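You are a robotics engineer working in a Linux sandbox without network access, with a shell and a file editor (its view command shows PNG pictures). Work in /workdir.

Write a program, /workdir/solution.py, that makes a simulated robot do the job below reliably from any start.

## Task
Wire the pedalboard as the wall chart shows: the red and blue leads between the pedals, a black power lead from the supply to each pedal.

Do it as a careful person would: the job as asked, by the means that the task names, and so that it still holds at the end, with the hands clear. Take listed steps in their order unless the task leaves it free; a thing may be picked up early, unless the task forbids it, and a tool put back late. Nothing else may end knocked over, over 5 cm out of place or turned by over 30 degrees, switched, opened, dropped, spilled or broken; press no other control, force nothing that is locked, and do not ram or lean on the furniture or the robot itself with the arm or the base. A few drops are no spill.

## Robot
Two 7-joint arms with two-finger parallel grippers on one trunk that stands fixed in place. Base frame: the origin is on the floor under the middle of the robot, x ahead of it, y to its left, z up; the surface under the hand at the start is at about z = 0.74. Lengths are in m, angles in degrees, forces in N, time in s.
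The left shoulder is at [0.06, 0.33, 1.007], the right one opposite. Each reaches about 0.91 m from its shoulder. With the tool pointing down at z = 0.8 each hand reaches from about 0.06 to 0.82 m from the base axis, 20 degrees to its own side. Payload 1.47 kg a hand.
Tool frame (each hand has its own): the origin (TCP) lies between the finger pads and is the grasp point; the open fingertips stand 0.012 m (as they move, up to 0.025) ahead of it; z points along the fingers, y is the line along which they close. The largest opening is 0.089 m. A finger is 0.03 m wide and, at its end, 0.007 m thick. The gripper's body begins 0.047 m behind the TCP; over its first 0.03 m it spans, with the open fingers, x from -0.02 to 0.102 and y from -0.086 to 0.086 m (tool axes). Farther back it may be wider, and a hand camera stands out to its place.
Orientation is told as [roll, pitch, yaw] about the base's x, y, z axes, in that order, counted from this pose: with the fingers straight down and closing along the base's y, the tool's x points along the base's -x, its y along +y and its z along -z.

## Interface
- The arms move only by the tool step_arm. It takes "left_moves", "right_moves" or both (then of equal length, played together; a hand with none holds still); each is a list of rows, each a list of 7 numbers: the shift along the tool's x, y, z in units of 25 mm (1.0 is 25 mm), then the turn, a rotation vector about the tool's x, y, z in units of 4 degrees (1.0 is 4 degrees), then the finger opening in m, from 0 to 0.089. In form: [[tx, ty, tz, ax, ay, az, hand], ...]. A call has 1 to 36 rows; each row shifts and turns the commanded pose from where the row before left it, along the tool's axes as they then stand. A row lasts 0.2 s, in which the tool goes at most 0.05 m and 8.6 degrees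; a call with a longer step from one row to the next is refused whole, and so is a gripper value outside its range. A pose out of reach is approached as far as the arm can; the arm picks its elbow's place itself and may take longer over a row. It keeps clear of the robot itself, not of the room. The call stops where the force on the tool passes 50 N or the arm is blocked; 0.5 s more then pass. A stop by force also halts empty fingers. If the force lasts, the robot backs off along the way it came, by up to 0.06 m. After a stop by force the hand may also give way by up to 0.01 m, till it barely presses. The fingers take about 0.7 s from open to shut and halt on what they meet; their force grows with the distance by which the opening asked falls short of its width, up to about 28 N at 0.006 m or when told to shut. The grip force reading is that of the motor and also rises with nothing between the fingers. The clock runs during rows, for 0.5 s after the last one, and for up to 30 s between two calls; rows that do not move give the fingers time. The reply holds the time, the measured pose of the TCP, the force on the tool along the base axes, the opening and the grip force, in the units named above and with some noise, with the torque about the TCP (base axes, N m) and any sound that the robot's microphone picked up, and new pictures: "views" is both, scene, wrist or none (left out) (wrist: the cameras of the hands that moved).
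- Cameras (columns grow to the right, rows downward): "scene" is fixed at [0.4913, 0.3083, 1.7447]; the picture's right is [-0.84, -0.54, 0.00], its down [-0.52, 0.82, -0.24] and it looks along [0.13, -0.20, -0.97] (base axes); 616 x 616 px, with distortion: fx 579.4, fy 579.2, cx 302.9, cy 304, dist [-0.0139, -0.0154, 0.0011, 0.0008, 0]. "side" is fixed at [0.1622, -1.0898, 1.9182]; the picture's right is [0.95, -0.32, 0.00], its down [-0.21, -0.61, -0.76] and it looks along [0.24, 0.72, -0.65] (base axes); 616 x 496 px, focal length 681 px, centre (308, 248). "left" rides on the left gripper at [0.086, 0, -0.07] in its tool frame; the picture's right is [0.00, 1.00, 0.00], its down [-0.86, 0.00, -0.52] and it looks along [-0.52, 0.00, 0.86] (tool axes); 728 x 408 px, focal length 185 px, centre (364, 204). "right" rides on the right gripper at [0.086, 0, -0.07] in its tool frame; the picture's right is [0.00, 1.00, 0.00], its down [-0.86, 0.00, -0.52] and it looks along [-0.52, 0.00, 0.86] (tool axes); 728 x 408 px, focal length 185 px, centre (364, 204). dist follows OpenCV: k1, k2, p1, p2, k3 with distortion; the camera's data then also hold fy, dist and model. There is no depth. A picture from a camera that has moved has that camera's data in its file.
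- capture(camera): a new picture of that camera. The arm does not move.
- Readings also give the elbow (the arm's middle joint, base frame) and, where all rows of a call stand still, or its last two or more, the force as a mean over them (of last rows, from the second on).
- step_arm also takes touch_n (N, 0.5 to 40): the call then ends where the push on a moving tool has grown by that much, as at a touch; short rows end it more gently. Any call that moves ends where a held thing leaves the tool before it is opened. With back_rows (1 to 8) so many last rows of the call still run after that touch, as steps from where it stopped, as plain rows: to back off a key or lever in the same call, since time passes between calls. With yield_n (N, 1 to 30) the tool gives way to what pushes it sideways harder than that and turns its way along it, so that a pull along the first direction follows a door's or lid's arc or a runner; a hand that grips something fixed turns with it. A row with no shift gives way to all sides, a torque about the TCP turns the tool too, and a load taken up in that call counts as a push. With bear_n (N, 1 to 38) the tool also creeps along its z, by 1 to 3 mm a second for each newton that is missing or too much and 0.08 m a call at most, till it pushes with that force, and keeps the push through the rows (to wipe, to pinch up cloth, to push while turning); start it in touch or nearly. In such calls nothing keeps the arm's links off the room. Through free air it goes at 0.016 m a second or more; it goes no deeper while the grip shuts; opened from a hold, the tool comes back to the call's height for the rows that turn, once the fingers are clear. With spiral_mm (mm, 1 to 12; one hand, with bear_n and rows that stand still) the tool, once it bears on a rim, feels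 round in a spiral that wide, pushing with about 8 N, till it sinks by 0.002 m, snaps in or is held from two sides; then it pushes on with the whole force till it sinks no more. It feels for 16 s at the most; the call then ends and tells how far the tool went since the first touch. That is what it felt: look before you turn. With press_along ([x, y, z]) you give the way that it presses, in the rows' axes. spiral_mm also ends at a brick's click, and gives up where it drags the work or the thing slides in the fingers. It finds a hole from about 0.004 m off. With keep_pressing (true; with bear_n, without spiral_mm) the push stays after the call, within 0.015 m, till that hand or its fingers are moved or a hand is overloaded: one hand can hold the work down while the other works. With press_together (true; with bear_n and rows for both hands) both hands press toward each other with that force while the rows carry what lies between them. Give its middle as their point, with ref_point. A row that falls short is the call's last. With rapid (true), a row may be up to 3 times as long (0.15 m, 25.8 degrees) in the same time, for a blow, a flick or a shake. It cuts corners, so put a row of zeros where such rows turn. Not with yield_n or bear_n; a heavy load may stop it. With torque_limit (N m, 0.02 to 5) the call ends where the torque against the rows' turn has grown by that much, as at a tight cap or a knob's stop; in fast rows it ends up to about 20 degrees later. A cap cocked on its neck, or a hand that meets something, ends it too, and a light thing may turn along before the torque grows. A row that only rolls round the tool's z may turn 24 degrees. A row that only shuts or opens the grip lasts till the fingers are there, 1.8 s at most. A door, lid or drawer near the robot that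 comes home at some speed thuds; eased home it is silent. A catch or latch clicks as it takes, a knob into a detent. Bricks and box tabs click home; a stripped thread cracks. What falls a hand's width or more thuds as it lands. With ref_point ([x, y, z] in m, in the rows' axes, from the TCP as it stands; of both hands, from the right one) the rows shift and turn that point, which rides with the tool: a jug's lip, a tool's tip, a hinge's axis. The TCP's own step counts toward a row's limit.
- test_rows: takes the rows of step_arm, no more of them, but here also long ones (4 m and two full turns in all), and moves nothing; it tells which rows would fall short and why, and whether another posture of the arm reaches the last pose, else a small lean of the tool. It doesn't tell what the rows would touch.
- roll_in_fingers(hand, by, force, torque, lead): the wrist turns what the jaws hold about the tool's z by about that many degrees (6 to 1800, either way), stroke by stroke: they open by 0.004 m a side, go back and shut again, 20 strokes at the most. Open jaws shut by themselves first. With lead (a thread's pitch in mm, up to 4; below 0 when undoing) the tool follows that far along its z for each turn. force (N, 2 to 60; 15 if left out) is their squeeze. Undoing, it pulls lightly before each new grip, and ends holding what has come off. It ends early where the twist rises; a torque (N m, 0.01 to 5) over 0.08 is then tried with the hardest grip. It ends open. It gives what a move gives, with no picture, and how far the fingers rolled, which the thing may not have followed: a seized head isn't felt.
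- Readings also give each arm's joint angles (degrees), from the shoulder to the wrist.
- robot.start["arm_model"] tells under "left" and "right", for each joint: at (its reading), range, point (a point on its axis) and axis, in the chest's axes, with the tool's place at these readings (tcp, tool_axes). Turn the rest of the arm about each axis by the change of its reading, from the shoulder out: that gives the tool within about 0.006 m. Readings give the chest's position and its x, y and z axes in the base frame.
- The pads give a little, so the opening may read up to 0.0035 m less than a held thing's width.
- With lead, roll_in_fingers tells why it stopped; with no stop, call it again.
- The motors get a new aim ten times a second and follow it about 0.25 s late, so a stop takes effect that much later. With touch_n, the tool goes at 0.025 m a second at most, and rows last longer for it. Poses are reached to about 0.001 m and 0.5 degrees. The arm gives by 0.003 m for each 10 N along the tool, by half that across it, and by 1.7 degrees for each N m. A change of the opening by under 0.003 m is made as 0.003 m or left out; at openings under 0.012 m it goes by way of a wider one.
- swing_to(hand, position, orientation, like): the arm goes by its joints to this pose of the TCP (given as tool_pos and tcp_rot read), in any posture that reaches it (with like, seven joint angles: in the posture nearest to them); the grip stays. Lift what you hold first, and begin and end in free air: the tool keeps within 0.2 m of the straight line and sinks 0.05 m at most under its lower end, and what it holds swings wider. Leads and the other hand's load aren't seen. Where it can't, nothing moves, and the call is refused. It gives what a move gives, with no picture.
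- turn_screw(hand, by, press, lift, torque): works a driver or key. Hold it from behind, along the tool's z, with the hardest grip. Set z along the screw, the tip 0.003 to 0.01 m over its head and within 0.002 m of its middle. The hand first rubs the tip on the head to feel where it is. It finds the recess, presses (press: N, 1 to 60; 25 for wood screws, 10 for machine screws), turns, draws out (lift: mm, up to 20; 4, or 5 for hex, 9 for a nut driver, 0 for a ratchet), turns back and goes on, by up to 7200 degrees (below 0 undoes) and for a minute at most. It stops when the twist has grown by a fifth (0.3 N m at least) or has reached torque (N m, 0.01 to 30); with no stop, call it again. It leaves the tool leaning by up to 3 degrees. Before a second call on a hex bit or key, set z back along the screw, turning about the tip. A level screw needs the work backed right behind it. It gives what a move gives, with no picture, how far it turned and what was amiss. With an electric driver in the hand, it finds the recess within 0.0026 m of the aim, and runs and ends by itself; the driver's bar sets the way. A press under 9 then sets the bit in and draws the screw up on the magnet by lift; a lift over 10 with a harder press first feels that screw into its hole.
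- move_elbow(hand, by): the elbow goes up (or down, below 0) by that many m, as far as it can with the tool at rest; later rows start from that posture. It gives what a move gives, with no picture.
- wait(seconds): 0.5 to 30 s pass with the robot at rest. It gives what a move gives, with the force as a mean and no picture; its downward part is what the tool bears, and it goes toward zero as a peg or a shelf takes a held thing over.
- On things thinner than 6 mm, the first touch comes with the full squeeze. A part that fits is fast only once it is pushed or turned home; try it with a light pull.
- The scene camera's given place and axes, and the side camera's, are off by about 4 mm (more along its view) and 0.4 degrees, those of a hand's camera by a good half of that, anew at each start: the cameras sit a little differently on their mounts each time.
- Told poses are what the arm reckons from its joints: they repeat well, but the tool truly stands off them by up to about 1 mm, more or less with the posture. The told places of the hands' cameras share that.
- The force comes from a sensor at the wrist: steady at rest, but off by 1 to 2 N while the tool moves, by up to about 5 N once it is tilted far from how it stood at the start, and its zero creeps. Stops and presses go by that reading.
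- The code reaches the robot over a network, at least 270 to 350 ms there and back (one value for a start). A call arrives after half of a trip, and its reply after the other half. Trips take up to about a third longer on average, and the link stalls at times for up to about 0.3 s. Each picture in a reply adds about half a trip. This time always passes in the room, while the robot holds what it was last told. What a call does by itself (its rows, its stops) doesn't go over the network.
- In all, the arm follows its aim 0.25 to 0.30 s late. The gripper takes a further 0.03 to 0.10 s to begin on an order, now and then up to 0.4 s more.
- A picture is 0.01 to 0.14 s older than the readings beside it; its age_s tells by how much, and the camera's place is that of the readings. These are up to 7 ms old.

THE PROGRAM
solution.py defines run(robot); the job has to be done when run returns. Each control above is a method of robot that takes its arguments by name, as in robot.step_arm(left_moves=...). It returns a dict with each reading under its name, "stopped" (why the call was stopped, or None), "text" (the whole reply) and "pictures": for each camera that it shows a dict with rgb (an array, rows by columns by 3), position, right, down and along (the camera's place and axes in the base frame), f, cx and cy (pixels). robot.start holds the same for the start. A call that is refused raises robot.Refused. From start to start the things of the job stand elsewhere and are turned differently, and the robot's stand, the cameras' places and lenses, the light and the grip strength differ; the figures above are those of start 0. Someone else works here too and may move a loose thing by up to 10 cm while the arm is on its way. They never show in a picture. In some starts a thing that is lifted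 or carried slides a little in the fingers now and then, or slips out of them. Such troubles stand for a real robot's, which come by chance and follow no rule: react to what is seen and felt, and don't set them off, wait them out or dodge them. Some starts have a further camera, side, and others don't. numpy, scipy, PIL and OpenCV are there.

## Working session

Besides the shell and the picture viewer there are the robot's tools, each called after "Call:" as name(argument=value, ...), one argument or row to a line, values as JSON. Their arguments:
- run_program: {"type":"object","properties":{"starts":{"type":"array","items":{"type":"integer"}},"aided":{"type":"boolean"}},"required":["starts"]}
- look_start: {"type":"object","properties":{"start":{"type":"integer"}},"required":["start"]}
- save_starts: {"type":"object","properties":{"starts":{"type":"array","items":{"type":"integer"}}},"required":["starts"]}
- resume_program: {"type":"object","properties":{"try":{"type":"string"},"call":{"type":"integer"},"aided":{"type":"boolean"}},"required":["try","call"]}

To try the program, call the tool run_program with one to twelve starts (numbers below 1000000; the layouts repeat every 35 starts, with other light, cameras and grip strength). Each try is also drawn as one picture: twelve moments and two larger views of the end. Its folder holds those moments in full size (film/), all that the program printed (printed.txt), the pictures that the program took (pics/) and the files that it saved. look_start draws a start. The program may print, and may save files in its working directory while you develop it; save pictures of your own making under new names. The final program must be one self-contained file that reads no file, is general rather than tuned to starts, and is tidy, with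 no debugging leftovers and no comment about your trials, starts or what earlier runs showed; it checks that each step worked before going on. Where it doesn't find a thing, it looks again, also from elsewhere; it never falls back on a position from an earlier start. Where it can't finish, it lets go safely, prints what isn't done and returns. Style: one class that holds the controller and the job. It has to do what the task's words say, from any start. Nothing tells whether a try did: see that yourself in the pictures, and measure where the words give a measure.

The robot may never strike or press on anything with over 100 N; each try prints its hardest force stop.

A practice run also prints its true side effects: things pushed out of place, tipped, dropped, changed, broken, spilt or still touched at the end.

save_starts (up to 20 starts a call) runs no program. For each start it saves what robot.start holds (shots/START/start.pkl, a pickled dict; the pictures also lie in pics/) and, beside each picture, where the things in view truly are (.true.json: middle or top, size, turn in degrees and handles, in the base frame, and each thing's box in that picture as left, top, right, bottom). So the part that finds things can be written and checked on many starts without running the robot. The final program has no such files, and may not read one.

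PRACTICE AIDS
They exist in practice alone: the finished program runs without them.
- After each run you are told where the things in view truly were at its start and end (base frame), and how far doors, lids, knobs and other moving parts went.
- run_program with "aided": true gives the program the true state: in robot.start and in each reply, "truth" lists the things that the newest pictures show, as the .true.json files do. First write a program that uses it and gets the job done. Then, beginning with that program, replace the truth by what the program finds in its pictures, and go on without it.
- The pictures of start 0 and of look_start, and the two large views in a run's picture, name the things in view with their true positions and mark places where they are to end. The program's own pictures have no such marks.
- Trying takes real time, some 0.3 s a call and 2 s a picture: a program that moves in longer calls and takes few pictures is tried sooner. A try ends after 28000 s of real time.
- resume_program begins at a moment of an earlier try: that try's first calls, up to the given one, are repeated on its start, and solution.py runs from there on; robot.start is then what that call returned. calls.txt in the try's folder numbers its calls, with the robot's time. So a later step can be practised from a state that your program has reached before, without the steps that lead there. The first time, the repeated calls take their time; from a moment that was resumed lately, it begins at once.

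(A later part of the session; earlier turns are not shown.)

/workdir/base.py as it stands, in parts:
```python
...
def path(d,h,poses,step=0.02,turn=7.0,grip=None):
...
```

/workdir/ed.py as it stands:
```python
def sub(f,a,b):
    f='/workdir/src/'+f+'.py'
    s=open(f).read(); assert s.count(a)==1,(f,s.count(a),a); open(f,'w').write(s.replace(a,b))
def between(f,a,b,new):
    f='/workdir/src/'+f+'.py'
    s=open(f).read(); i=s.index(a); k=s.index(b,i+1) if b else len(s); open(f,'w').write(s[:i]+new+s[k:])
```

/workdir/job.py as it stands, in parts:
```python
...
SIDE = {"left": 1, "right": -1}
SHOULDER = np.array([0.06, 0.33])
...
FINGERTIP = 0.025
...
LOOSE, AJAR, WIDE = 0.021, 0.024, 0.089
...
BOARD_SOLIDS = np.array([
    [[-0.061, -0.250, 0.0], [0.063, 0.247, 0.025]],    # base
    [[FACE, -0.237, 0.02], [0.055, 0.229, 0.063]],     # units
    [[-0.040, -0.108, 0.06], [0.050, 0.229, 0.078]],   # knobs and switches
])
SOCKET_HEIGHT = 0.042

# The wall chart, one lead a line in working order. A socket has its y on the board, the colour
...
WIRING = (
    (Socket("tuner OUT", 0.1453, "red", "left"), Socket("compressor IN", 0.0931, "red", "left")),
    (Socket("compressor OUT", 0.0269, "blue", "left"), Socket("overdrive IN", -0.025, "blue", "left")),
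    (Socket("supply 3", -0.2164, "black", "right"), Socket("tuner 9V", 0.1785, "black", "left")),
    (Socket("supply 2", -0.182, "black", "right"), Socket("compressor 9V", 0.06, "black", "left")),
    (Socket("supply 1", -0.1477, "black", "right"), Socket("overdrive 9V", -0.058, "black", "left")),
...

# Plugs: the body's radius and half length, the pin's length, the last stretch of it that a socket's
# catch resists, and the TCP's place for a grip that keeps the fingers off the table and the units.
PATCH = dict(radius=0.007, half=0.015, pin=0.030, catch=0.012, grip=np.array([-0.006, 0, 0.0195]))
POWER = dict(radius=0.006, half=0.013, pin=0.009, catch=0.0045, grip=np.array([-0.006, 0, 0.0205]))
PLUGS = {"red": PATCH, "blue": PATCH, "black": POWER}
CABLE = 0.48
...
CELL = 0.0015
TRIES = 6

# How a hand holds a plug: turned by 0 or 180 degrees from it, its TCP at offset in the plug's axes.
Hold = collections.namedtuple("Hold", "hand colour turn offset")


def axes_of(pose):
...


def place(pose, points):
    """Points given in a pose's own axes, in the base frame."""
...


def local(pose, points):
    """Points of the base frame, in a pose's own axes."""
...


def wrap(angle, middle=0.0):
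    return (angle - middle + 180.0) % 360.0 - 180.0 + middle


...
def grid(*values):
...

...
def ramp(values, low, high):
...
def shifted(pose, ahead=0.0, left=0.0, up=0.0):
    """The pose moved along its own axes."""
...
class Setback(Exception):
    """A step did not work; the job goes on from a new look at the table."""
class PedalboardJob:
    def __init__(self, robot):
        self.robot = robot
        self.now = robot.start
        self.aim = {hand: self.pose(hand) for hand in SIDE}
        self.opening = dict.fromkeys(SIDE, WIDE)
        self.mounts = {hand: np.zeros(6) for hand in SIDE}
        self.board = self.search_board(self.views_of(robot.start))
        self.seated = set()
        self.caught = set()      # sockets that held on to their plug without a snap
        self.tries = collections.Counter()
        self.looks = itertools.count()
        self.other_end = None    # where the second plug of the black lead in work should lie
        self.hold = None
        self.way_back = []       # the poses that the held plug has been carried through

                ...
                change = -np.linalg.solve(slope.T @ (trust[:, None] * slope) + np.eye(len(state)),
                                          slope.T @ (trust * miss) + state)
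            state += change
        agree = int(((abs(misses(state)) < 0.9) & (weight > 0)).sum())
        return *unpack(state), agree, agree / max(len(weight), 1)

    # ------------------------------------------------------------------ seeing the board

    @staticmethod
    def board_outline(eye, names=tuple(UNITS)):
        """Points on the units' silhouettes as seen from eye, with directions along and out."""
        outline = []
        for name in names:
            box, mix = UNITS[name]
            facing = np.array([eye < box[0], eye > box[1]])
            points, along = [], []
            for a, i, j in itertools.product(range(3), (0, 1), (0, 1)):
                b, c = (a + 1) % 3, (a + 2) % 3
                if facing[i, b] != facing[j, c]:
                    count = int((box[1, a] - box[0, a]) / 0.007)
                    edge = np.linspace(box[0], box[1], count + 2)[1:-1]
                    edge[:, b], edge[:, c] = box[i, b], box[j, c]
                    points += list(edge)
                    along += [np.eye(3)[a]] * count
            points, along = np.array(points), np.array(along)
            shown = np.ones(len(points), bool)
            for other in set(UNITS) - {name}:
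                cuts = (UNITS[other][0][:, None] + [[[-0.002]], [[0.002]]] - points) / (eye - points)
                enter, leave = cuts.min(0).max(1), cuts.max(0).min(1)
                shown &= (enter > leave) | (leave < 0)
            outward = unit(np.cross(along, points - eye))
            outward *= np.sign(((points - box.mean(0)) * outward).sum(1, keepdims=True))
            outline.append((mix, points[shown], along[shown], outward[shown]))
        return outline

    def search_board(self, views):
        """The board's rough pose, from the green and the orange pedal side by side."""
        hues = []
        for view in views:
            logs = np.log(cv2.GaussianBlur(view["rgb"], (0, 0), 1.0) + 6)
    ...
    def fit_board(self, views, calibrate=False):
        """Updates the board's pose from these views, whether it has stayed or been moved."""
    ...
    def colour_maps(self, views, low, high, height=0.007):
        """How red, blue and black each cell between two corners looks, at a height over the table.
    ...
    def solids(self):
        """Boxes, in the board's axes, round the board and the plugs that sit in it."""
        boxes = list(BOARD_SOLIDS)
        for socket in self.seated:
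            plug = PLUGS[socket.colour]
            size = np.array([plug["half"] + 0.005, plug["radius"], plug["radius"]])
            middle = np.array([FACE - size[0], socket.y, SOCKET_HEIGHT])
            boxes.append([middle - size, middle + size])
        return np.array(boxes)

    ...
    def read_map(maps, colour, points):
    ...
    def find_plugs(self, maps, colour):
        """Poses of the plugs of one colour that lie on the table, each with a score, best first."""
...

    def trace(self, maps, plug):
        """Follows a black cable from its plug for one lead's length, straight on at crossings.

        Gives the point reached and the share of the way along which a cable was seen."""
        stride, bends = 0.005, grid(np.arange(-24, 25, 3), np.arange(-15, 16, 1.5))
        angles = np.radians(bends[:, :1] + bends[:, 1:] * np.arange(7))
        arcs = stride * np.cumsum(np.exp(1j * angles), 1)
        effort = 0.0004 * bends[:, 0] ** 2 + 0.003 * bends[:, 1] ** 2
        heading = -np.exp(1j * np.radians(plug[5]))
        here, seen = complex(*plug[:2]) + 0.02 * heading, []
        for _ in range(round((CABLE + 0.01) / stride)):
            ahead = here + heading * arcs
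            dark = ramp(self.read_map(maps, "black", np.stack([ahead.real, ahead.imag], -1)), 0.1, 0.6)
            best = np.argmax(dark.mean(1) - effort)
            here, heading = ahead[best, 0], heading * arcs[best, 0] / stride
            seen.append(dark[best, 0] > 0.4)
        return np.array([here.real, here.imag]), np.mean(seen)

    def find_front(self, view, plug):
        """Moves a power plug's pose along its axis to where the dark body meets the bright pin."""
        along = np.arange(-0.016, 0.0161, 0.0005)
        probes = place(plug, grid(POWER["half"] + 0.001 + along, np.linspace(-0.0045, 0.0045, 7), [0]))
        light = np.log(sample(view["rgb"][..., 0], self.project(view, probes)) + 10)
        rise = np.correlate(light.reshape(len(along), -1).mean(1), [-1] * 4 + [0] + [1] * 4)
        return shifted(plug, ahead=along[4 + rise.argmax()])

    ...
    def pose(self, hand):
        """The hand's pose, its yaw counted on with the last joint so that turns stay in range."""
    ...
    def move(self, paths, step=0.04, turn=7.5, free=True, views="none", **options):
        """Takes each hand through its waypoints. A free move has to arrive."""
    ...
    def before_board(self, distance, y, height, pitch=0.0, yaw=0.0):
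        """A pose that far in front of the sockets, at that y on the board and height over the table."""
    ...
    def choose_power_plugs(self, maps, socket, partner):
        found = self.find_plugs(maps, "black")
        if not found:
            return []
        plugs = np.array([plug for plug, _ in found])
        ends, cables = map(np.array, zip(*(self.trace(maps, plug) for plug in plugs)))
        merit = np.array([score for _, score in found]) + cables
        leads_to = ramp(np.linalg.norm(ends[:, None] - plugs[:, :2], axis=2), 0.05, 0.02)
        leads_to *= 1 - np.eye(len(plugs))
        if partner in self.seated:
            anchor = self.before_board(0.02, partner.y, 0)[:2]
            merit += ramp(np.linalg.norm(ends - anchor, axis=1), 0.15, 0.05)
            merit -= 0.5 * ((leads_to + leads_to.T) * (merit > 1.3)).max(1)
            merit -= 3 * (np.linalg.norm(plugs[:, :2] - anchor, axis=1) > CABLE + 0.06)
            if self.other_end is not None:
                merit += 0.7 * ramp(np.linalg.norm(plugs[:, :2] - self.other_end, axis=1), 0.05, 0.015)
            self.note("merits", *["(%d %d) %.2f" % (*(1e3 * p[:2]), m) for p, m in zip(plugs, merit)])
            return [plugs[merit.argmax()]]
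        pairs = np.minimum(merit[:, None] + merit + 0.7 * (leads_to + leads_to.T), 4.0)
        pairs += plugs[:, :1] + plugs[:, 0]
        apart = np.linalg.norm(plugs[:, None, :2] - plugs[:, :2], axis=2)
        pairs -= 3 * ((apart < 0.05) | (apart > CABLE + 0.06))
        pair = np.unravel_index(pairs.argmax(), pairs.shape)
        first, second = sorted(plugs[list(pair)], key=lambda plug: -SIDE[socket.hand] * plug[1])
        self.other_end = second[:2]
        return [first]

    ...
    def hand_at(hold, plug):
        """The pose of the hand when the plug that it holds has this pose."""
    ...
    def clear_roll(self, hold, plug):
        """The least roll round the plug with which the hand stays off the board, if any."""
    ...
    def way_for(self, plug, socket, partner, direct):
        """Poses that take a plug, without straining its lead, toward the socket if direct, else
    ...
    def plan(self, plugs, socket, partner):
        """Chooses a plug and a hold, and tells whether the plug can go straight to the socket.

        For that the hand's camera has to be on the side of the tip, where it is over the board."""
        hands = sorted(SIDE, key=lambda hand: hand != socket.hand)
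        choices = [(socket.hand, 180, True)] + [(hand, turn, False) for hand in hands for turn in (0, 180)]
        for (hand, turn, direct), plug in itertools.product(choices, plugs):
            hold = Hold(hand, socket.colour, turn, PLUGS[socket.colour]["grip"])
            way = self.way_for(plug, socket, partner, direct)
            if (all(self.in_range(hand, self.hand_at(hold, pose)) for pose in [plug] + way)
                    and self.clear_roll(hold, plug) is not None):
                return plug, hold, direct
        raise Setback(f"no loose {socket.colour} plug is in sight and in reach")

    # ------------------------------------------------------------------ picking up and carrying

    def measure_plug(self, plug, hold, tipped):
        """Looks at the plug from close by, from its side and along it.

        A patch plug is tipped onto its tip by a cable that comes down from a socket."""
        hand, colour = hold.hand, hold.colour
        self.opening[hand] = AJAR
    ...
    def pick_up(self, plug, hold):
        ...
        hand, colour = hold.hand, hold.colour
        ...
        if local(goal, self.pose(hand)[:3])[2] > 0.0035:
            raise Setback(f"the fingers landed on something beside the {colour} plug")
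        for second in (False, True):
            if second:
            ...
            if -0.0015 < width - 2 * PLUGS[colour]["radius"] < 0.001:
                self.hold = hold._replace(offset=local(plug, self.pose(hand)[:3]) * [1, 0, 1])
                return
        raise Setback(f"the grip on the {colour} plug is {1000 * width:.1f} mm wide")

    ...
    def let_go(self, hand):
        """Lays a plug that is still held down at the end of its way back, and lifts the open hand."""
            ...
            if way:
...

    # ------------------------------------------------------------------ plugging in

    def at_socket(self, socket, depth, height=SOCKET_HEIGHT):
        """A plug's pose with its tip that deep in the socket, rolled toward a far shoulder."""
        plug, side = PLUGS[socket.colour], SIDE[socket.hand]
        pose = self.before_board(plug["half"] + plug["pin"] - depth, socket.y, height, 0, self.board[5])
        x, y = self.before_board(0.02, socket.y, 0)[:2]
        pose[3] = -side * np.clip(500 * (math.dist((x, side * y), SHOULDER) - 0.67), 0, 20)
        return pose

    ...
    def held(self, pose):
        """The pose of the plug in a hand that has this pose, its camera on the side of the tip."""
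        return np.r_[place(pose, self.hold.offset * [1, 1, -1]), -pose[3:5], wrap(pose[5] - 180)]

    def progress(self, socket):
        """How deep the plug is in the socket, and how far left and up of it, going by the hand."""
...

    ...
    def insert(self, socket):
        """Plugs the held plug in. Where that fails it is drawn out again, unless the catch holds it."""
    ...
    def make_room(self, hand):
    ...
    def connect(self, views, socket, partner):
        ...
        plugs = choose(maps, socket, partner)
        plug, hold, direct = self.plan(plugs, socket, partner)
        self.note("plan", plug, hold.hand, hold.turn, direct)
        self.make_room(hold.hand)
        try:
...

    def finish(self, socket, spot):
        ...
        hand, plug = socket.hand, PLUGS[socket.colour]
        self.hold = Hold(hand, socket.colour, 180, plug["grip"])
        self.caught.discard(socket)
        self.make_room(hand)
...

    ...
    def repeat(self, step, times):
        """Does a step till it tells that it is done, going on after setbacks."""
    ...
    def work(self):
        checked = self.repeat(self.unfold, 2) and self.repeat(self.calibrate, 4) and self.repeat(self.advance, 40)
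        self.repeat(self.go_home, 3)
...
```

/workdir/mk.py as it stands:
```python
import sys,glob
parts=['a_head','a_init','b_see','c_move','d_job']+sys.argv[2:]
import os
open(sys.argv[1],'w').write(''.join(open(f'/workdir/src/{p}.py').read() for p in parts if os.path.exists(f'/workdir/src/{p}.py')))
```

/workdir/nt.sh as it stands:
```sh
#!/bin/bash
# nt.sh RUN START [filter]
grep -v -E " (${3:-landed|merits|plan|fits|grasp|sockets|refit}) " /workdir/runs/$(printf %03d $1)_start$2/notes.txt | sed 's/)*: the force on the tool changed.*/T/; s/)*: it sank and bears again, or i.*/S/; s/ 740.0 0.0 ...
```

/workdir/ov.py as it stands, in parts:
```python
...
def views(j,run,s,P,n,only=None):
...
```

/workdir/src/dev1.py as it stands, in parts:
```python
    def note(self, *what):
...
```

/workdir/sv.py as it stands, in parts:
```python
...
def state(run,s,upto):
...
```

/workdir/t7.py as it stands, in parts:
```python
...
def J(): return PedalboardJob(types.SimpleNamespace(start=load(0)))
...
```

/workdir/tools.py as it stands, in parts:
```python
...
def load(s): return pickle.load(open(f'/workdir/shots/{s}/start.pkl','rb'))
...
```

```bash
cd /workdir && cat > t27.py <<'E'
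from tools import *
from job import *
import pickle
B=pickle.load(open('boards2.pkl','rb'))
class R: start=load(0)
j=PedalboardJob(R)
def margin(hand,pose):
    up=axes_of(pose)[:,2]; P=pose[:3]+0.247*up-[0.06,0.33*SIDE[hand],1.007]
    a=P@up; rho=np.linalg.norm(P-a*up)
    return 0.649-math.hypot(rho-0.076,a)
print('check',margin('right',np.array([0.7137,0.0037,0.8029,-24.2,-3.4,-169.9])),margin('right',np.array([0.7042, 0.0041, 0.8019,-20.4,-0.1,-170])))
for s in range(35):
    b=B[s]; j.board=np.array([b[0],b[1],0.74,0,0,np.degrees(b[2])]); out=[]
    for lead in WIRING:
        for so in lead:
            h=Hold(so.hand,so.colour,180,PLUGS[so.colour]['grip']); p=j.at_socket(so,PLUGS[so.colour]['pin']+0.008)
            out.append('%4.0f/%2.0f'%(1e3*margin(so.hand,j.hand_at(h,p)),abs(p[3])))
    if min(float(o.split('/')[0]) for o in out)<45: print('%2d'%s,np.round(j.board[[0,1,5]]*[1e3,1e3,1]),*out)
E
python t27.py
```

```text
check 0.0004271103631696693 0.019351467235548703
 3 [769. 100.   7.]   98/ 0   81/ 0   55/ 0   50/ 8   32/ 9  104/ 0   30/13   67/ 0   28/17   51/17
12 [734. 138.   5.]  132/ 0  121/ 0  100/ 0   80/ 0   54/ 0  135/ 0   45/ 1  109/ 0   43/ 7   63/ 0
24 [754. 175.   5.]  114/ 0  106/ 0   91/ 0   74/ 0   39/11  114/ 0   38/17   97/ 0   32/20   59/ 0
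26 [752. 168.   8.]  123/ 0  112/ 0   91/ 0   70/ 0   31/14  127/ 0   29/19  100/ 0   23/20   53/ 0
```

```bash
cd /workdir && python mk.py job.py && python sv.py 21 121 245:black 249:black
```

```text
245 [([555.0, 310.0, 90.0], 0.72), ([665.0, -45.0, 258.0], 0.68), ([669.0, -1.0, 90.0], 0.67), ([666.0, 178.0, 354.0], 0.44), ([672.0, 261.0, 96.0], 0.44), ([536.0, 284.0, 78.0], 0.41), ([518.0, 175.0, 270.0], 0.41), ([474.0, 56.0, 276.0], 0.39), ([477.0, 84.0, 96.0], 0.38), ([507.0, 7.0, 102.0], 0.34)]
249 [([555.0, 310.0, 90.0], 0.69), ([666.0, -44.0, 264.0], 0.62), ([669.0, -1.0, 84.0], 0.57), ([532.0, 275.0, 234.0], 0.42), ([478.0, 76.0, 102.0], 0.37), ([475.0, 53.0, 276.0], 0.36), ([507.0, 9.0, 102.0], 0.34), ([364.0, 154.0, 264.0], 0.32), ([666.0, 130.0, 6.0], 0.3), ([670.0, 182.0, 264.0], 0.28)]
```

View /workdir/view/a.png

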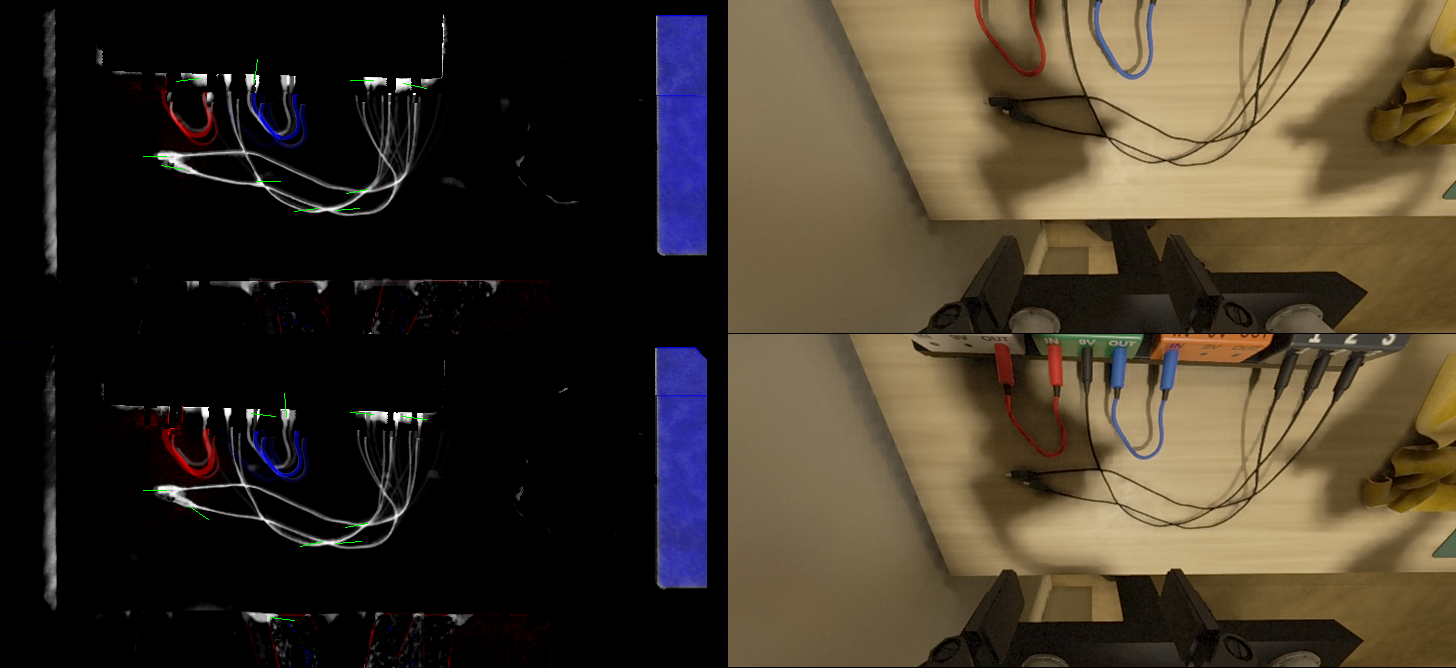

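```bash
cd /workdir && cp -r src src_v3 && python - <<'E'
from ed import *
# ---- holds as poses
sub('a_head','''PATCH = dict(radius=0.007, half=0.015, pin=0.030, catch=0.012, grip=np.array([-0.006, 0, 0.0195]))
POWER = dict(radius=0.006, half=0.013, pin=0.009, catch=0.0045, grip=np.array([-0.006, 0, 0.0205]))
''','''PATCH = dict(radius=0.007, half=0.015, pin=0.030, catch=0.012)
POWER = dict(radius=0.006, half=0.013, pin=0.009, catch=0.0045)
''')
sub('a_head','''# Plugs: the body's radius and half length, the pin's length, the last stretch of it that a socket's
# catch resists, and the TCP's place for a grip that keeps the fingers off the table and the units.
''','''# Plugs: the body's radius and half length, the pin's length, and the last stretch of it that a
# socket's catch resists.
''')
sub('a_head','TRIES = 6','TRIES = 8')
sub('a_head','''# How a hand holds a plug: turned by 0 or 180 degrees from it, its TCP at offset in the plug's axes.
Hold = collections.namedtuple("Hold", "hand colour turn offset")
''','''# How a hand holds a plug: grip is the hand's pose in the plug's axes.
Hold = collections.namedtuple("Hold", "hand colour grip")
''')
sub('a_head','''def wrap(angle''','''def compose(pose, inner):
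    """A pose given in another pose's own axes, in the base frame."""
    turn = Rotation.from_matrix(axes_of(pose) @ axes_of(inner))
    return np.r_[place(pose, inner[:3]), turn.as_euler("xyz", degrees=True)]


def inverse(pose):
    turn = Rotation.from_matrix(axes_of(pose).T)
    return np.r_[local(pose, np.zeros(3)), turn.as_euler("xyz", degrees=True)]


def wrap(angle''')
sub('a_head','''    [[-0.061, -0.250, 0.0], [0.063, 0.247, 0.025]],    # base
''','''    [[-0.078, -0.250, 0.0], [0.063, 0.247, 0.007]],    # the shadow at its foot
    [[-0.061, -0.250, 0.0], [0.063, 0.247, 0.025]],    # base
''')
sub('a_init','''        self.hold = None
''','''        self.crowded = False     # whether the fingers found no room round the last plug
        self.hold = None
''')
between('b_see','    def trace(','    def find_front','''    def trace(self, maps, colour, plug):
        """Follows a cable from its plug for a power lead's length, straight on at crossings.

        Gives poses along it that face the plug, and whether a cable was seen at each."""
        stride, bends = 0.005, grid(np.arange(-24, 25, 3), np.arange(-15, 16, 1.5))
        angles = np.radians(bends[:, :1] + bends[:, 1:] * np.arange(7))
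        arcs = stride * np.cumsum(np.exp(1j * angles), 1)
        effort = 0.0004 * bends[:, 0] ** 2 + 0.003 * bends[:, 1] ** 2
        heading = -np.exp(1j * np.radians(plug[5]))
        here, poses, seen = complex(*plug[:2]) + 0.02 * heading, [], []
        for _ in range(round((CABLE + 0.01) / stride)):
            ahead = here + heading * arcs
            cover = ramp(self.read_map(maps, colour, np.stack([ahead.real, ahead.imag], -1)), 0.1, 0.6)
            best = np.argmax(cover.mean(1) - effort)
            here, heading = ahead[best, 0], heading * arcs[best, 0] / stride
            poses.append([here.real, here.imag, plug[2], 0, 0, np.angle(-heading, deg=True)])
            seen.append(cover[best, 0] > 0.4)
        return np.array(poses), np.array(seen)

''')
sub('d_job','''        ends, cables = map(np.array, zip(*(self.trace(maps, plug) for plug in plugs)))
        merit = np.array([score for _, score in found]) + cables
''','''        cables, seen = map(np.array, zip(*(self.trace(maps, "black", plug) for plug in plugs)))
        ends, merit = cables[:, -1, :2], np.array([score for _, score in found]) + seen.mean(1)
''')
between('d_job','''    @staticmethod
    def hand_at''','''    @staticmethod
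    def in_range''','''    @staticmethod
    def hold_for(hand, colour, turn=180, lean=0.0):
        """A hold on the rear of a plug's body that keeps the fingertips off the table it lies on.

        Turned by 180 degrees, the hand has its camera on the side of the tip; it leans to the rear."""
        height = 0.0015 + 0.015 * math.sin(math.radians(lean)) - PLUGS[colour]["radius"]
        grip = compose(np.array([-0.006, 0, height, 0, -lean, 0]), np.array([0, 0, FINGERTIP, 0, 0, turn]))
        return Hold(hand, colour, grip)

    def hold_to_insert(self, socket):
        return self.hold_for(socket.hand, socket.colour, lean=6 * ramp(self.stretch(socket), 0.695, 0.725))

    def stretch(self, socket):
        """How far the socket is from the shoulder of the arm that plugs it."""
        x, y = self.before_board(0.02, socket.y, 0)[:2]
        return math.dist((x, SIDE[socket.hand] * y), SHOULDER)

    @staticmethod
    def hand_at(hold, plug):
        """The pose of the hand when the plug that it holds has this pose."""
        pose = compose(plug, hold.grip)
        return np.r_[pose[:5], wrap(pose[5], 180 * SIDE[hold.hand])]

''')
between('d_job','        hands = sorted(SIDE, key=lambda hand: hand != socket.hand)','    # ------------------------------------------------------------------ picking','''        holds = [self.hold_to_insert(socket)] + self.plain_holds(socket.hand, socket.colour)
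        for hold, plug in itertools.product(holds, plugs):
            way = self.way_for(plug, socket, partner, direct=hold is holds[0])
            if (all(self.in_range(hold.hand, self.hand_at(hold, pose)) for pose in [plug] + way)
                    and self.clear_roll(hold, plug) is not None):
                return plug, hold, hold is holds[0]
        self.crowded = True
        raise Setback(f"the {socket.colour} plug cannot be gripped where it lies")

    def plain_holds(self, first, colour):
        hands = sorted(SIDE, key=lambda hand: hand != first)
        return [self.hold_for(hand, colour, turn) for hand in hands for turn in (0, 180)]

''')
sub('d_job','''            raise Setback(f"the fingers landed on something beside the {colour} plug")
''','''            self.crowded = True
            raise Setback(f"the fingers landed on something beside the {colour} plug")
''')
sub('d_job','''                self.hold = hold._replace(offset=local(plug, self.pose(hand)[:3]) * [1, 0, 1])
                return
''','''                self.hold = hold._replace(grip=np.r_[local(plug, self.pose(hand)[:3]) * [1, 0, 1], hold.grip[3:]])
                return
        self.crowded = width > 2 * PLUGS[colour]["radius"]
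''')
sub('d_job','''        plug, side = PLUGS[socket.colour], SIDE[socket.hand]
''','''        plug = PLUGS[socket.colour]
''')
sub('d_job','''        x, y = self.before_board(0.02, socket.y, 0)[:2]
        pose[3] = -side * np.clip(500 * (math.dist((x, side * y), SHOULDER) - 0.67), 0, 20)
''','''        pose[3] = -20 * SIDE[socket.hand] * ramp(self.stretch(socket), 0.67, 0.71)
''')
between('d_job','''        """The pose of the plug in a hand that has this pose''','    def progress','''        """The pose of the plug in a hand that has this pose."""
        return compose(pose, inverse(self.hold.grip))

''')
sub('d_job','''        self.hold = Hold(hand, socket.colour, 180, plug["grip"])
''','''        self.hold = self.hold_to_insert(socket)
''')
sub('d_job','''        plug, hold, direct = self.plan(plugs, socket, partner)
        self.note("plan", plug, hold.hand, hold.turn, direct)
''','''        crowded, self.crowded = self.crowded, False
        if not plugs:
            raise Setback(f"no loose {socket.colour} plug is in sight")
        if crowded:
            self.pull_clear(maps, plugs[0], socket)
            return
        plug, hold, direct = self.plan(plugs, socket, partner)
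        self.note("plan", plug, hold.hand, hold.grip[3:].round(1), direct)
''')
sub('d_job','''    # ------------------------------------------------------------------ plugging in
''','''    def pull_clear(self, maps, plug, socket):
        """Parts a crowded plug from its neighbours: takes its cable where there is room for the
        fingers, and draws the plug there. A power plug that crowds a patch plug goes in its stead."""
        colour = socket.colour
        for other, score in self.find_plugs(maps, "black") if colour != "black" else ():
            if score > 0.4 and math.dist(other[:2], plug[:2]) < 0.045:
                plug, colour = other, "black"
                break
        beside = grid(np.linspace(-0.021, 0.021, 8), np.outer((-1, 1), np.arange(0.007, 0.02, 0.003)).flat, [0])
        options = []
        for spot, seen in list(zip(*self.trace(maps, colour, plug)))[6:22]:
            goal = np.r_[2 * spot[:2] - plug[:2], spot[2:]]
            clutter = sum(self.read_map(maps, kind, place(spot, beside)[None]).mean() for kind in PLUGS)
            options += [(clutter + math.dist(spot[:2], plug[:2]), hold, spot, goal)
                        for hold in self.plain_holds(socket.hand, colour)
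                        if seen and all(self.in_range(hold.hand, self.hand_at(hold, pose))
                                        and self.clear_roll(hold, pose) == 0 for pose in (spot, goal))][:1]
        if not options:
            raise Setback(f"there is no room to take the {colour} cable either")
        _, hold, spot, goal = min(options, key=lambda option: option[0])
        hand, low, far = hold.hand, self.hand_at(hold, spot), self.hand_at(hold, goal)
        self.note("pull", plug, spot, hand, [round(o[0], 2) for o in options])
        self.make_room(hand)
        self.opening[hand] = LOOSE
        try:
            self.move({hand: [shifted(low, up=0.12), shifted(low, up=0.02)]}, step=0.03)
            self.move({hand: [shifted(low, up=-0.001)]}, step=0.003, free=False, touch_n=4)
            self.note("pulling", self.pose(hand) - low)
            width = self.grip(hand, 0.0)
            self.note("pulling", width)
            if width < 0.001:
                raise Setback(f"the fingers missed the {colour} cable")
            self.move({hand: [shifted(low, up=0.01)]})
            self.move({hand: [shifted(far, up=0.01)]}, step=0.005, free=False, touch_n=4)
            self.note("pulled", self.pose(hand) - far, self.now[hand + "_grip_width"])
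            self.other_end = spot[:2]
        finally:
            self.let_go(hand)

    # ------------------------------------------------------------------ plugging in
''')
sub('d_job','self.repeat(self.advance, 40)','self.repeat(self.advance, 60)')
E
cat src/exp4.py; python mk.py job.py; python - <<'E'
import sys; sys.path.insert(0,'/workdir')
from t7 import *
j=J()
for lean in (0,6):
  for turn in (0,180):
    h=j.hold_for('left','black',turn,lean); print(h.grip); j.hold=h
    p=np.array([.6,.1,.746,-20,3,10]); q=j.hand_at(h,p); print(q,j.held(q))
E
```

```text
def run(robot):
    j = PedalboardJob(robot)
    hand = min(SIDE, key=lambda h: j.pose(h)[2])
    j.opening[hand] = 0.0
    p0 = j.pose(hand)
    A = axes_of(np.r_[0, 0, 0, 0, 0, p0[5] - 180])
    idle = j.force(hand)
    def show(tag):
        p = j.pose(hand)
        F = (j.force(hand) - idle) @ A
        print(tag, "aim", (1e3 * (j.aim[hand] - p0)[:3] @ A).round(1), "at", (1e3 * (p - p0)[:3] @ A).round(1), "F", F.round(1), j.now.get("heard") or "")
        return F
    def go(d, **o):
        j.move({hand: [j.aim[hand] + np.r_[A @ d, 0, 0, 0]]}, step=0.05, free=False, **o)
    for k in range(3):
        go(np.array([-0.001, 0, 0])); show("back")
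    go(np.array([0.014 if hand == "right" else 0.02, 0, 0])); show("jab")
[-0.01  0.    0.02  0.    0.    0.  ]
[  0.59   0.11   0.77 -20.     3.    10.  ] [  0.6    0.1    0.75 -20.     3.    10.  ]
[ -0.01   0.     0.02   0.     0.   180.  ]
[  0.59   0.11   0.77  20.    -3.   190.  ] [  0.6    0.1    0.75 -20.     3.    10.  ]
[-0.01  0.    0.02  0.   -6.    0.  ]
[  0.59   0.11   0.77 -19.99  -2.64  12.05] [  0.6    0.1    0.75 -20.     3.    10.  ]
[ -0.01   0.     0.02   0.     6.   180.  ]
[  0.59   0.11   0.77  19.99   2.64 192.05] [  0.6    0.1    0.75 -20.     3.    10.  ]
```

```bash
cd /workdir && python - <<'E'
from ed import *
sub('a_head','''    [[-0.078, -0.250, 0.0], [0.063, 0.247, 0.007]],    # the shadow at its foot
''','')
sub('a_head','''SOCKET_HEIGHT = 0.042
''','''BOARD_SHADOW = np.array([[-0.078, -0.25, 0.0], [0.063, 0.247, 0.007]])
SOCKET_HEIGHT = 0.042
''')
sub('b_see','''        """Boxes, in the board's axes, round the board and the plugs that sit in it."""
        boxes = list(BOARD_SOLIDS)
''','''        """Boxes, in the board's axes, round the board, its shadow and the plugs that sit in it."""
        boxes = [*BOARD_SOLIDS, BOARD_SHADOW]
''')
E
python mk.py job.py && python mk.py solution.py dev1 && python sv.py 21 121 245:black 249:black && cat > t28.py <<'E'
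from sv import *
j,P=state(21,121,245); V=views(j,21,121,P,244)+views(j,21,121,P,245); j.fit_board(V)
maps=j.colour_maps(V,(j.board[0]-0.45,-0.5),(j.board[0]+0.05,0.56)); F=j.find_plugs(maps,'black')
class Stop(Exception): pass
def note(*a): print(a); raise Stop
j.note=note
t=time.time()
try: j.pull_clear(maps,F[0][0],WIRING[2][1])
except Stop: print(time.time()-t)
E
python t28.py
```

```text
245 [([555.0, 310.0, 90.0], 0.72), ([536.0, 284.0, 78.0], 0.41), ([518.0, 175.0, 270.0], 0.41), ([474.0, 56.0, 276.0], 0.39), ([477.0, 84.0, 96.0], 0.38), ([507.0, 7.0, 102.0], 0.34), ([510.0, -32.0, 288.0], 0.3)]
249 [([555.0, 310.0, 90.0], 0.69), ([532.0, 275.0, 234.0], 0.42), ([478.0, 76.0, 102.0], 0.37), ([475.0, 53.0, 276.0], 0.36), ([507.0, 9.0, 102.0], 0.34), ([364.0, 154.0, 264.0], 0.32), ([511.0, -32.0, 288.0], 0.27), ([567.0, 194.0, 276.0], 0.25), ([507.0, 154.0, 222.0], 0.25)]
('pull', array([ 0.56,  0.31,  0.75,  0.  ,  0.  , 90.  ]), array([ 0.56,  0.23,  0.75,  0.  ,  0.  , 93.  ]), 'left', [np.float32(0.12), np.float32(0.11), np.float32(0.11), np.float32(0.11), np.float32(0.1), np.float32(0.1), np.float32(0.1), np.float32(0.12), np.float32(0.13), np.float32(0.15), np.float32(0.17), np.float32(0.17), np.float32(0.17), np.float32(0.18), np.float32(0.2), np.float32(0.2)])
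0.03404116630554199
```

Call:
run_program(
  starts=[121,131,152,167],
  aided=true,
)

```text
start 121: the program ran to its end; ended at 663 s after 255 calls; force stops 0; side effects: none; picture: runs/022_start121/film.png
truly, at the start (base frame, m): red patch lead middle [0.58, 0.283, 0.744]; red patch plug middle [0.58, 0.391, 0.747], turned -3.0 degrees; red patch plug middle [0.58, 0.175, 0.747], turned -5.0 degrees; blue patch lead middle [0.586, -0.029, 0.744]; blue patch plug middle [0.596, 0.078, 0.747], turned -8.0 degrees; blue patch plug middle [0.575, -0.137, 0.747], turned -11.0 degrees; power lead middle [0.531, 0.049, 0.742]; power plug middle [0.554, 0.304, 0.746], turned -6.0 degrees; power plug middle [0.505, -0.205, 0.746], turned 174.0 degrees; power lead middle [0.478, 0.029, 0.742]; power plug middle [0.535, 0.278, 0.746], turned -23.0 degrees; power plug middle [0.448, -0.224, 0.746], turned 174.0 degrees; power lead middle [0.475, 0.181, 0.743]; power plug middle [0.486, 0.436, 0.746], turned -4.0 degrees; power plug middle [0.463, -0.074, 0.746], turned -180.0 degrees; pedalboard middle [0.739, 0.145, 0.778], turned -92.0 degrees
truly, at the end (base frame, m): red patch lead middle [0.637, 0.263, 0.778]; red patch plug middle [0.702, 0.24, 0.782], turned 88.0 degrees; red patch plug middle [0.704, 0.292, 0.782], turned 91.0 degrees; blue patch lead middle [0.632, 0.145, 0.778]; blue patch plug middle [0.699, 0.174, 0.782], turned 78.0 degrees; blue patch plug middle [0.697, 0.122, 0.782], turned -92.0 degrees; power lead middle [0.61, 0.131, 0.757]; power plug middle [0.697, 0.325, 0.782], turned -91.0 degrees; power plug middle [0.681, -0.068, 0.782], turned -95.0 degrees; power lead middle [0.567, 0.09, 0.757]; power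 plug middle [0.692, 0.207, 0.782], turned -92.0 degrees; power plug middle [0.682, -0.035, 0.782], turned -91.0 degrees; power lead middle [0.57, 0.086, 0.761]; power plug middle [0.687, 0.089, 0.782], turned 88.0 degrees; power plug middle [0.684, 0.0, 0.782], turned 87.0 degrees; polishing cloth middle [0.598, -0.315, 0.752], its own corners [[0.548, -0.215, 0.742], [0.492, -0.389, 0.741], [0.696, -0.408, 0.741], [0.689, -0.222, 0.741]], 44% lying open
Setback: the fingers landed on something beside the black plug
Setback: the plug did not find compressor 9V
All ten plugs are home.
time 662.6

start 131: the program ran to its end; ended at 539 s after 203 calls; force stops 0; side effects: none; picture: runs/022_start131/film.png
truly, at the start (base frame, m): red patch lead middle [0.617, 0.298, 0.744]; red patch plug middle [0.628, 0.405, 0.747], turned -8.0 degrees; red patch plug middle [0.607, 0.19, 0.747], turned -11.0 degrees; blue patch lead middle [0.629, -0.064, 0.744]; blue patch plug middle [0.628, 0.044, 0.747], turned -2.0 degrees; blue patch plug middle [0.63, -0.172, 0.747], turned -5.0 degrees; power lead middle [0.58, 0.08, 0.742]; power plug middle [0.567, 0.336, 0.746], turned 2.0 degrees; power plug middle [0.59, -0.175, 0.746], turned -178.0 degrees; power lead middle [0.536, 0.18, 0.742]; power plug middle [0.509, 0.434, 0.746], turned 6.0 degrees; power plug middle [0.561, -0.074, 0.746], turned -174.0 degrees; power lead middle [0.479, 0.056, 0.742]; power plug middle [0.472, 0.311, 0.746], turned 1.0 degrees; power plug middle [0.484, -0.2, 0.746], turned -179.0 degrees; pedalboard middle [0.759, 0.17, 0.778], turned -81.0 degrees
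truly, at the end (base frame, m): red patch lead middle [0.616, 0.263, 0.777]; red patch plug middle [0.685, 0.253, 0.782], turned 100.0 degrees; red patch plug middle [0.677, 0.304, 0.782], turned 108.0 degrees; blue patch lead middle [0.636, 0.146, 0.777]; blue patch plug middle [0.696, 0.188, 0.782], turned -79.0 degrees; blue patch plug middle [0.705, 0.136, 0.782], turned -80.0 degrees; power lead middle [0.617, 0.127, 0.757]; power plug middle [0.663, 0.335, 0.782], turned -79.0 degrees; power plug middle [0.729, -0.053, 0.782], turned -82.0 degrees; power lead middle [0.583, 0.076, 0.758]; power plug middle [0.683, 0.219, 0.782], turned -81.0 degrees; power plug middle [0.723, -0.019, 0.782], turned -82.0 degrees; power lead middle [0.581, 0.033, 0.76]; power plug middle [0.703, 0.102, 0.782], turned -80.0 degrees; power plug middle [0.717, 0.014, 0.782], turned -78.0 degrees; polishing cloth middle [0.648, -0.315, 0.752], its own corners [[0.598, -0.215, 0.742], [0.542, -0.389, 0.741], [0.746, -0.408, 0.741], [0.739, -0.222, 0.741]], 44% lying open
All ten plugs are home.
time 538.7

start 152: the program ran to its end; ended at 665 s after 255 calls; force stops 0; side effects: none; picture: runs/022_start152/film.png
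truly, at the start (base frame, m): red patch lead middle [0.57, 0.275, 0.744]; red patch plug middle [0.57, 0.383, 0.747], turned -2.0 degrees; red patch plug middle [0.57, 0.167, 0.747], turned -5.0 degrees; blue patch lead middle [0.616, -0.076, 0.744]; blue patch plug middle [0.593, 0.029, 0.747], turned 16.0 degrees; blue patch plug middle [0.64, -0.182, 0.747], turned 10.0 degrees; power lead middle [0.524, 0.185, 0.742]; power plug middle [0.524, 0.441, 0.746], turned 0.0 degrees; power plug middle [0.521, -0.071, 0.746], turned 180.0 degrees; power lead middle [0.593, 0.072, 0.742]; power plug middle [0.625, 0.325, 0.746], turned -7.0 degrees; power plug middle [0.56, -0.182, 0.746], turned 173.0 degrees; power lead middle [0.464, 0.102, 0.742]; power plug middle [0.418, 0.354, 0.746], turned 10.0 degrees; power plug middle [0.508, -0.15, 0.746], turned -170.0 degrees; polishing cloth middle [0.597, -0.315, 0.752], its own corners [[0.548, -0.215, 0.742], [0.492, -0.39, 0.741], [0.696, -0.408, 0.741], [0.689, -0.222, 0.741]], 44% lying open
truly, at the end (base frame, m): red patch lead middle [0.596, 0.239, 0.777]; red patch plug middle [0.665, 0.225, 0.782], turned 96.0 degrees; red patch plug middle [0.659, 0.277, 0.782], turned 97.0 degrees; blue patch lead middle [0.608, 0.122, 0.777]; blue patch plug middle [0.671, 0.159, 0.782], turned 94.0 degrees; blue patch plug middle [0.676, 0.107, 0.782], turned -85.0 degrees; power lead middle [0.551, 0.054, 0.758]; power plug middle [0.66, 0.191, 0.782], turned -84.0 degrees; power plug middle [0.684, -0.049, 0.782], turned -79.0 degrees; power lead middle [0.579, 0.053, 0.749]; power plug middle [0.629, 0.282, 0.746], turned -16.0 degrees; power plug middle [0.687, -0.083, 0.782], turned -89.0 degrees; power lead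 middle [0.546, 0.012, 0.759]; power plug middle [0.672, 0.074, 0.782], turned -84.0 degrees; power plug middle [0.68, -0.016, 0.782], turned -78.0 degrees; polishing cloth middle [0.597, -0.315, 0.752], its own corners [[0.548, -0.215, 0.742], [0.492, -0.39, 0.741], [0.696, -0.408, 0.741], [0.689, -0.222, 0.741]], 44% lying open
Setback: the black plug cannot be gripped where it lies
Setback: the black plug cannot be gripped where it lies
Setback: the black plug cannot be gripped where it lies
Setback: there is no room to take the black cable either
Setback: the black plug cannot be gripped where it lies
Setback: the plug did not find compressor 9V
Not done: no plug is home in tuner 9V
time 665.1

start 167: the program ran to its end; ended at 576 s after 225 calls; force stops 0; side effects: none; picture: runs/022_start167/film.png
truly, at the start (base frame, m): red patch lead middle [0.617, 0.228, 0.744]; red patch plug middle [0.613, 0.336, 0.747], turned 0.0 degrees; red patch plug middle [0.621, 0.12, 0.747], turned -3.0 degrees; blue patch lead middle [0.569, 0.012, 0.744]; blue patch plug middle [0.554, 0.119, 0.747], turned -168.0 degrees; blue patch plug middle [0.584, -0.095, 0.747], turned 7.0 degrees; power lead middle [0.51, 0.036, 0.743]; power plug middle [0.526, 0.285, 0.746], turned 9.0 degrees; power plug middle [0.483, -0.216, 0.746], turned 176.0 degrees; power lead middle [0.538, 0.131, 0.743]; power plug middle [0.55, 0.379, 0.746], turned 13.0 degrees; power plug middle [0.506, -0.12, 0.746], turned 176.0 degrees; power lead middle [0.457, 0.134, 0.742]; power plug middle [0.466, 0.39, 0.746], turned -2.0 degrees; power plug middle [0.445, -0.121, 0.746], turned 178.0 degrees; polishing cloth middle [0.597, -0.315, 0.752], its own corners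 [[0.548, -0.215, 0.742], [0.492, -0.39, 0.741], [0.696, -0.408, 0.741], [0.689, -0.222, 0.741]], 44% lying open
truly, at the end (base frame, m): red patch lead middle [0.592, 0.293, 0.777]; red patch plug middle [0.658, 0.325, 0.782], turned 90.0 degrees; red patch plug middle [0.659, 0.273, 0.782], turned -90.0 degrees; blue patch lead middle [0.596, 0.175, 0.777]; blue patch plug middle [0.662, 0.207, 0.782], turned 90.0 degrees; blue patch plug middle [0.663, 0.155, 0.782], turned -90.0 degrees; power lead middle [0.538, 0.098, 0.756]; power plug middle [0.652, 0.24, 0.782], turned -87.0 degrees; power plug middle [0.66, -0.002, 0.782], turned -94.0 degrees; power lead middle [0.573, 0.157, 0.763]; power plug middle [0.648, 0.358, 0.782], turned -86.0 degrees; power plug middle [0.661, -0.035, 0.782], turned -91.0 degrees; power lead middle [0.527, 0.067, 0.758]; power plug middle [0.656, 0.122, 0.782], turned -88.0 degrees; power plug middle [0.659, 0.032, 0.782], turned -91.0 degrees; polishing cloth middle [0.597, -0.315, 0.752], its own corners [[0.548, -0.215, 0.742], [0.492, -0.39, 0.741], [0.696, -0.408, 0.741], [0.689, -0.222, 0.741]], 44% lying open
All ten plugs are home.
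time 575.9
```

```bash
cd /workdir; ./nt.sh 22 121 'merits|sockets|fits|grasp' | sed -n '/socket supply 3/,$p' | head -75
```

```text
101 t=238 socket supply 3
101 t=238 plan [505.9 -206.0 746.0 0.0 0.0 270.0] right [ 0. 0. 180.] True
106 t=253 landed [506.1 -199.1 766.5 0.0 0.0 -276.0] [-0.2 0.3 0.9 0.2 0.1 0.0]
108 t=258 refit [756.9 144.6 -2.9] [-5.0 -0.1 -0.7] [(45, 0.65, -2.0, -1.0), (45, 0.65, -2.0, -1.0)]
110 t=263 at [-1.6 0.3 1.5] [0. 0.2 0.1] T
111 t=271 at [3.1 1.3 0.5] [-1.2 0.1 0.1] S
113 t=274 at [9.3 1.3 0.6] [-13.9 -3.4 5.8] snap 
120 t=287 socket tuner 9V
120 t=287 plan [555.1 308.5 746.0 0.0 0.0 90.0] left [ 0. 0. 180.] True
125 t=301 landed [555.1 302.5 766.5 0.0 0.0 270.0] [0.4 0.8 9.8 0.1 0.2 -0.2]
126 t=304 SETBACK the fingers landed on something beside the black plug
130 t=313 socket tuner 9V
130 t=313 pull [554.3 307.0 746.0 0.0 0.0 90.0] [557.5 242.1 746.0 0.0 0.0 93.0] left [np.float32(0.11), np.float32(0.08), np.float32(0.07), np.float3
133 t=322 pulling [-0.5 -0.1 -1.3 0.0 0.0 0.1]
134 t=324 pulling 0.0032
136 t=329 pulled [0.6 -0.6 9.6 0.0 -0.1 0.1] 0.0028
142 t=341 socket tuner 9V
142 t=341 plan [558.1 248.5 746.0 0.0 0.0 84.0] left [ 0. 0. 180.] True
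147 t=355 landed [558.8 242.0 766.5 0.0 0.0 264.0] [0.0 0.1 0.2]
149 t=361 refit [758.5 145.1 -2.7] [0.5 0.1 -0.3] [(50, 0.65, -1.0, -0.0), (48, 0.62, -1.0, -0.0)]
151 t=365 at [-2.2 -0.9 0.1] [-0.9 -0.1 -0.3] T
152 t=375 at [ 2.6 -0.5 -0.2] [-1.7 0.2 0.4] S
154 t=377 at [10.8 -0.3 -0.6] [-9.7 -0.1 2.2] snap 
161 t=390 socket supply 2
161 t=390 plan [451.3 -228.5 746.0 0.0 0.0 264.0] right [ 0. 0. 180.] True
166 t=404 landed [451.1 -220.1 766.5 0.0 0.0 -276.0] [0.2 -0.3 0.8 0.1 0.0 0.1]
168 t=409 refit [760.5 144.3 -3.3] [-2.6 -0.7 0.0 -1.3 0.0 0.1] [(67, 0.76, -3.0, -1.0), (67, 0.76, -3.0, -1.0)]
170 t=413 at [-1.9 0.4 0.3] [-1.2 0.7 -0.2] T
171 t=425 at [5.8 0.3 1.1] [-1. 0.9 -0.5] S
173 t=427 at [11. 0.3 0.8] [-12.4 -4.2 4.3] snap 
179 t=439 socket compressor 9V
179 t=439 plan [535.5 280.0 746.0 0.0 0.0 72.0] left [ 0. 0. 180.] True
184 t=455 landed [532.5 273.1 766.5 0.0 0.0 246.0] [0.0 0.6 0.9 0.0 -0.2 0.0]
186 t=460 refit [762.8 145.0 -2.5] [-2.5 -0.1 0.2] [(69, 0.62, -2.0, 0.0), (70, 0.63, -2.0, 0.0)]
188 t=464 at [-1.8 -0.3 -0.4] [-0.4 0.4 -3. ] T
189 t=482 at [-1. 1.1 -6.5] [-7.7 -2.5 2.5] 
193 t=493 SETBACK the plug did not find compressor 9V
196 t=500 socket compressor 9V
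196 t=500 plan [534.1 278.5 746.0 0.0 0.0 60.0] left [ 0. 0. 180.] True
201 t=515 landed [532.3 274.2 766.5 0.0 0.0 246.0] [-0.4 -0.4 -0.1 0.1 0.2 0.0]
203 t=520 refit [762.8 144.9 -2.7] [-2.3 -0.4 0.1] [(70, 0.64, -2.0, -0.0), (71, 0.65, -2.0, -0.0)]
205 t=524 at [-1.4 -0.5 0. ] [-0.9 0.4 -0.1] T
206 t=532 at [ 3.3 -0.3 0.4] [-1.5 0.2 0.5] S
208 t=534 at [ 8.5 -0.4 0.1] [-18.1 1.2 5.1] snap 
215 t=549 socket supply 1
215 t=549 plan [485.9 -72.5 746.0 0.0 0.0 252.0] right [ 0. 1.2 180. ] True
220 t=563 landed [486.8 -64.9 766.8 0.0 1.2 -288.0] [0.6 -0.7 0.6 -0.0 0.1 0.1]
222 t=570 refit [762.7 144.5 -2.8] [-2.2 -0.4 0.0 -1.0 0.0 -0.0] [(103, 0.72, -2.0, -0.0), (102, 0.71, -2.0, -0.0)]
224 t=574 at [-1.9 -0.2 -1.4] [-1.3 0.4 -0.7] T
225 t=581 at [ 4.8 -0.1 -1.1] [-1.7 0.7 -0.3] S
227 t=583 at [ 9.2 -0. -1.2] [-13.8 -4.5 4.8] snap 
234 t=598 socket overdrive 9V
234 t=598 plan [501.4 380.5 746.0 0.0 0.0 84.0] left [ 0. 0. 180.] True
239 t=612 landed [499.6 375.2 766.5 0.0 0.0 258.0] [-0.0 0.5 1.1 0.1 0.2 0.0]
241 t=618 refit [764.0 144.6 -2.3] [-2.7 -0.1 0.2] [(75, 0.6, -3.0, 0.0), (75, 0.6, -3.0, 0.0)]
243 t=622 at [-2. -0.4 0.6] [-1. 0. -0.2] T
244 t=640 at [ 3.4 -0.3 -0.2] [-9.3 -0.9 -0.1] 
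246 t=642 at [ 8.5 -0.4 -0.2] [-16. -0.9 1. ] snap 
```

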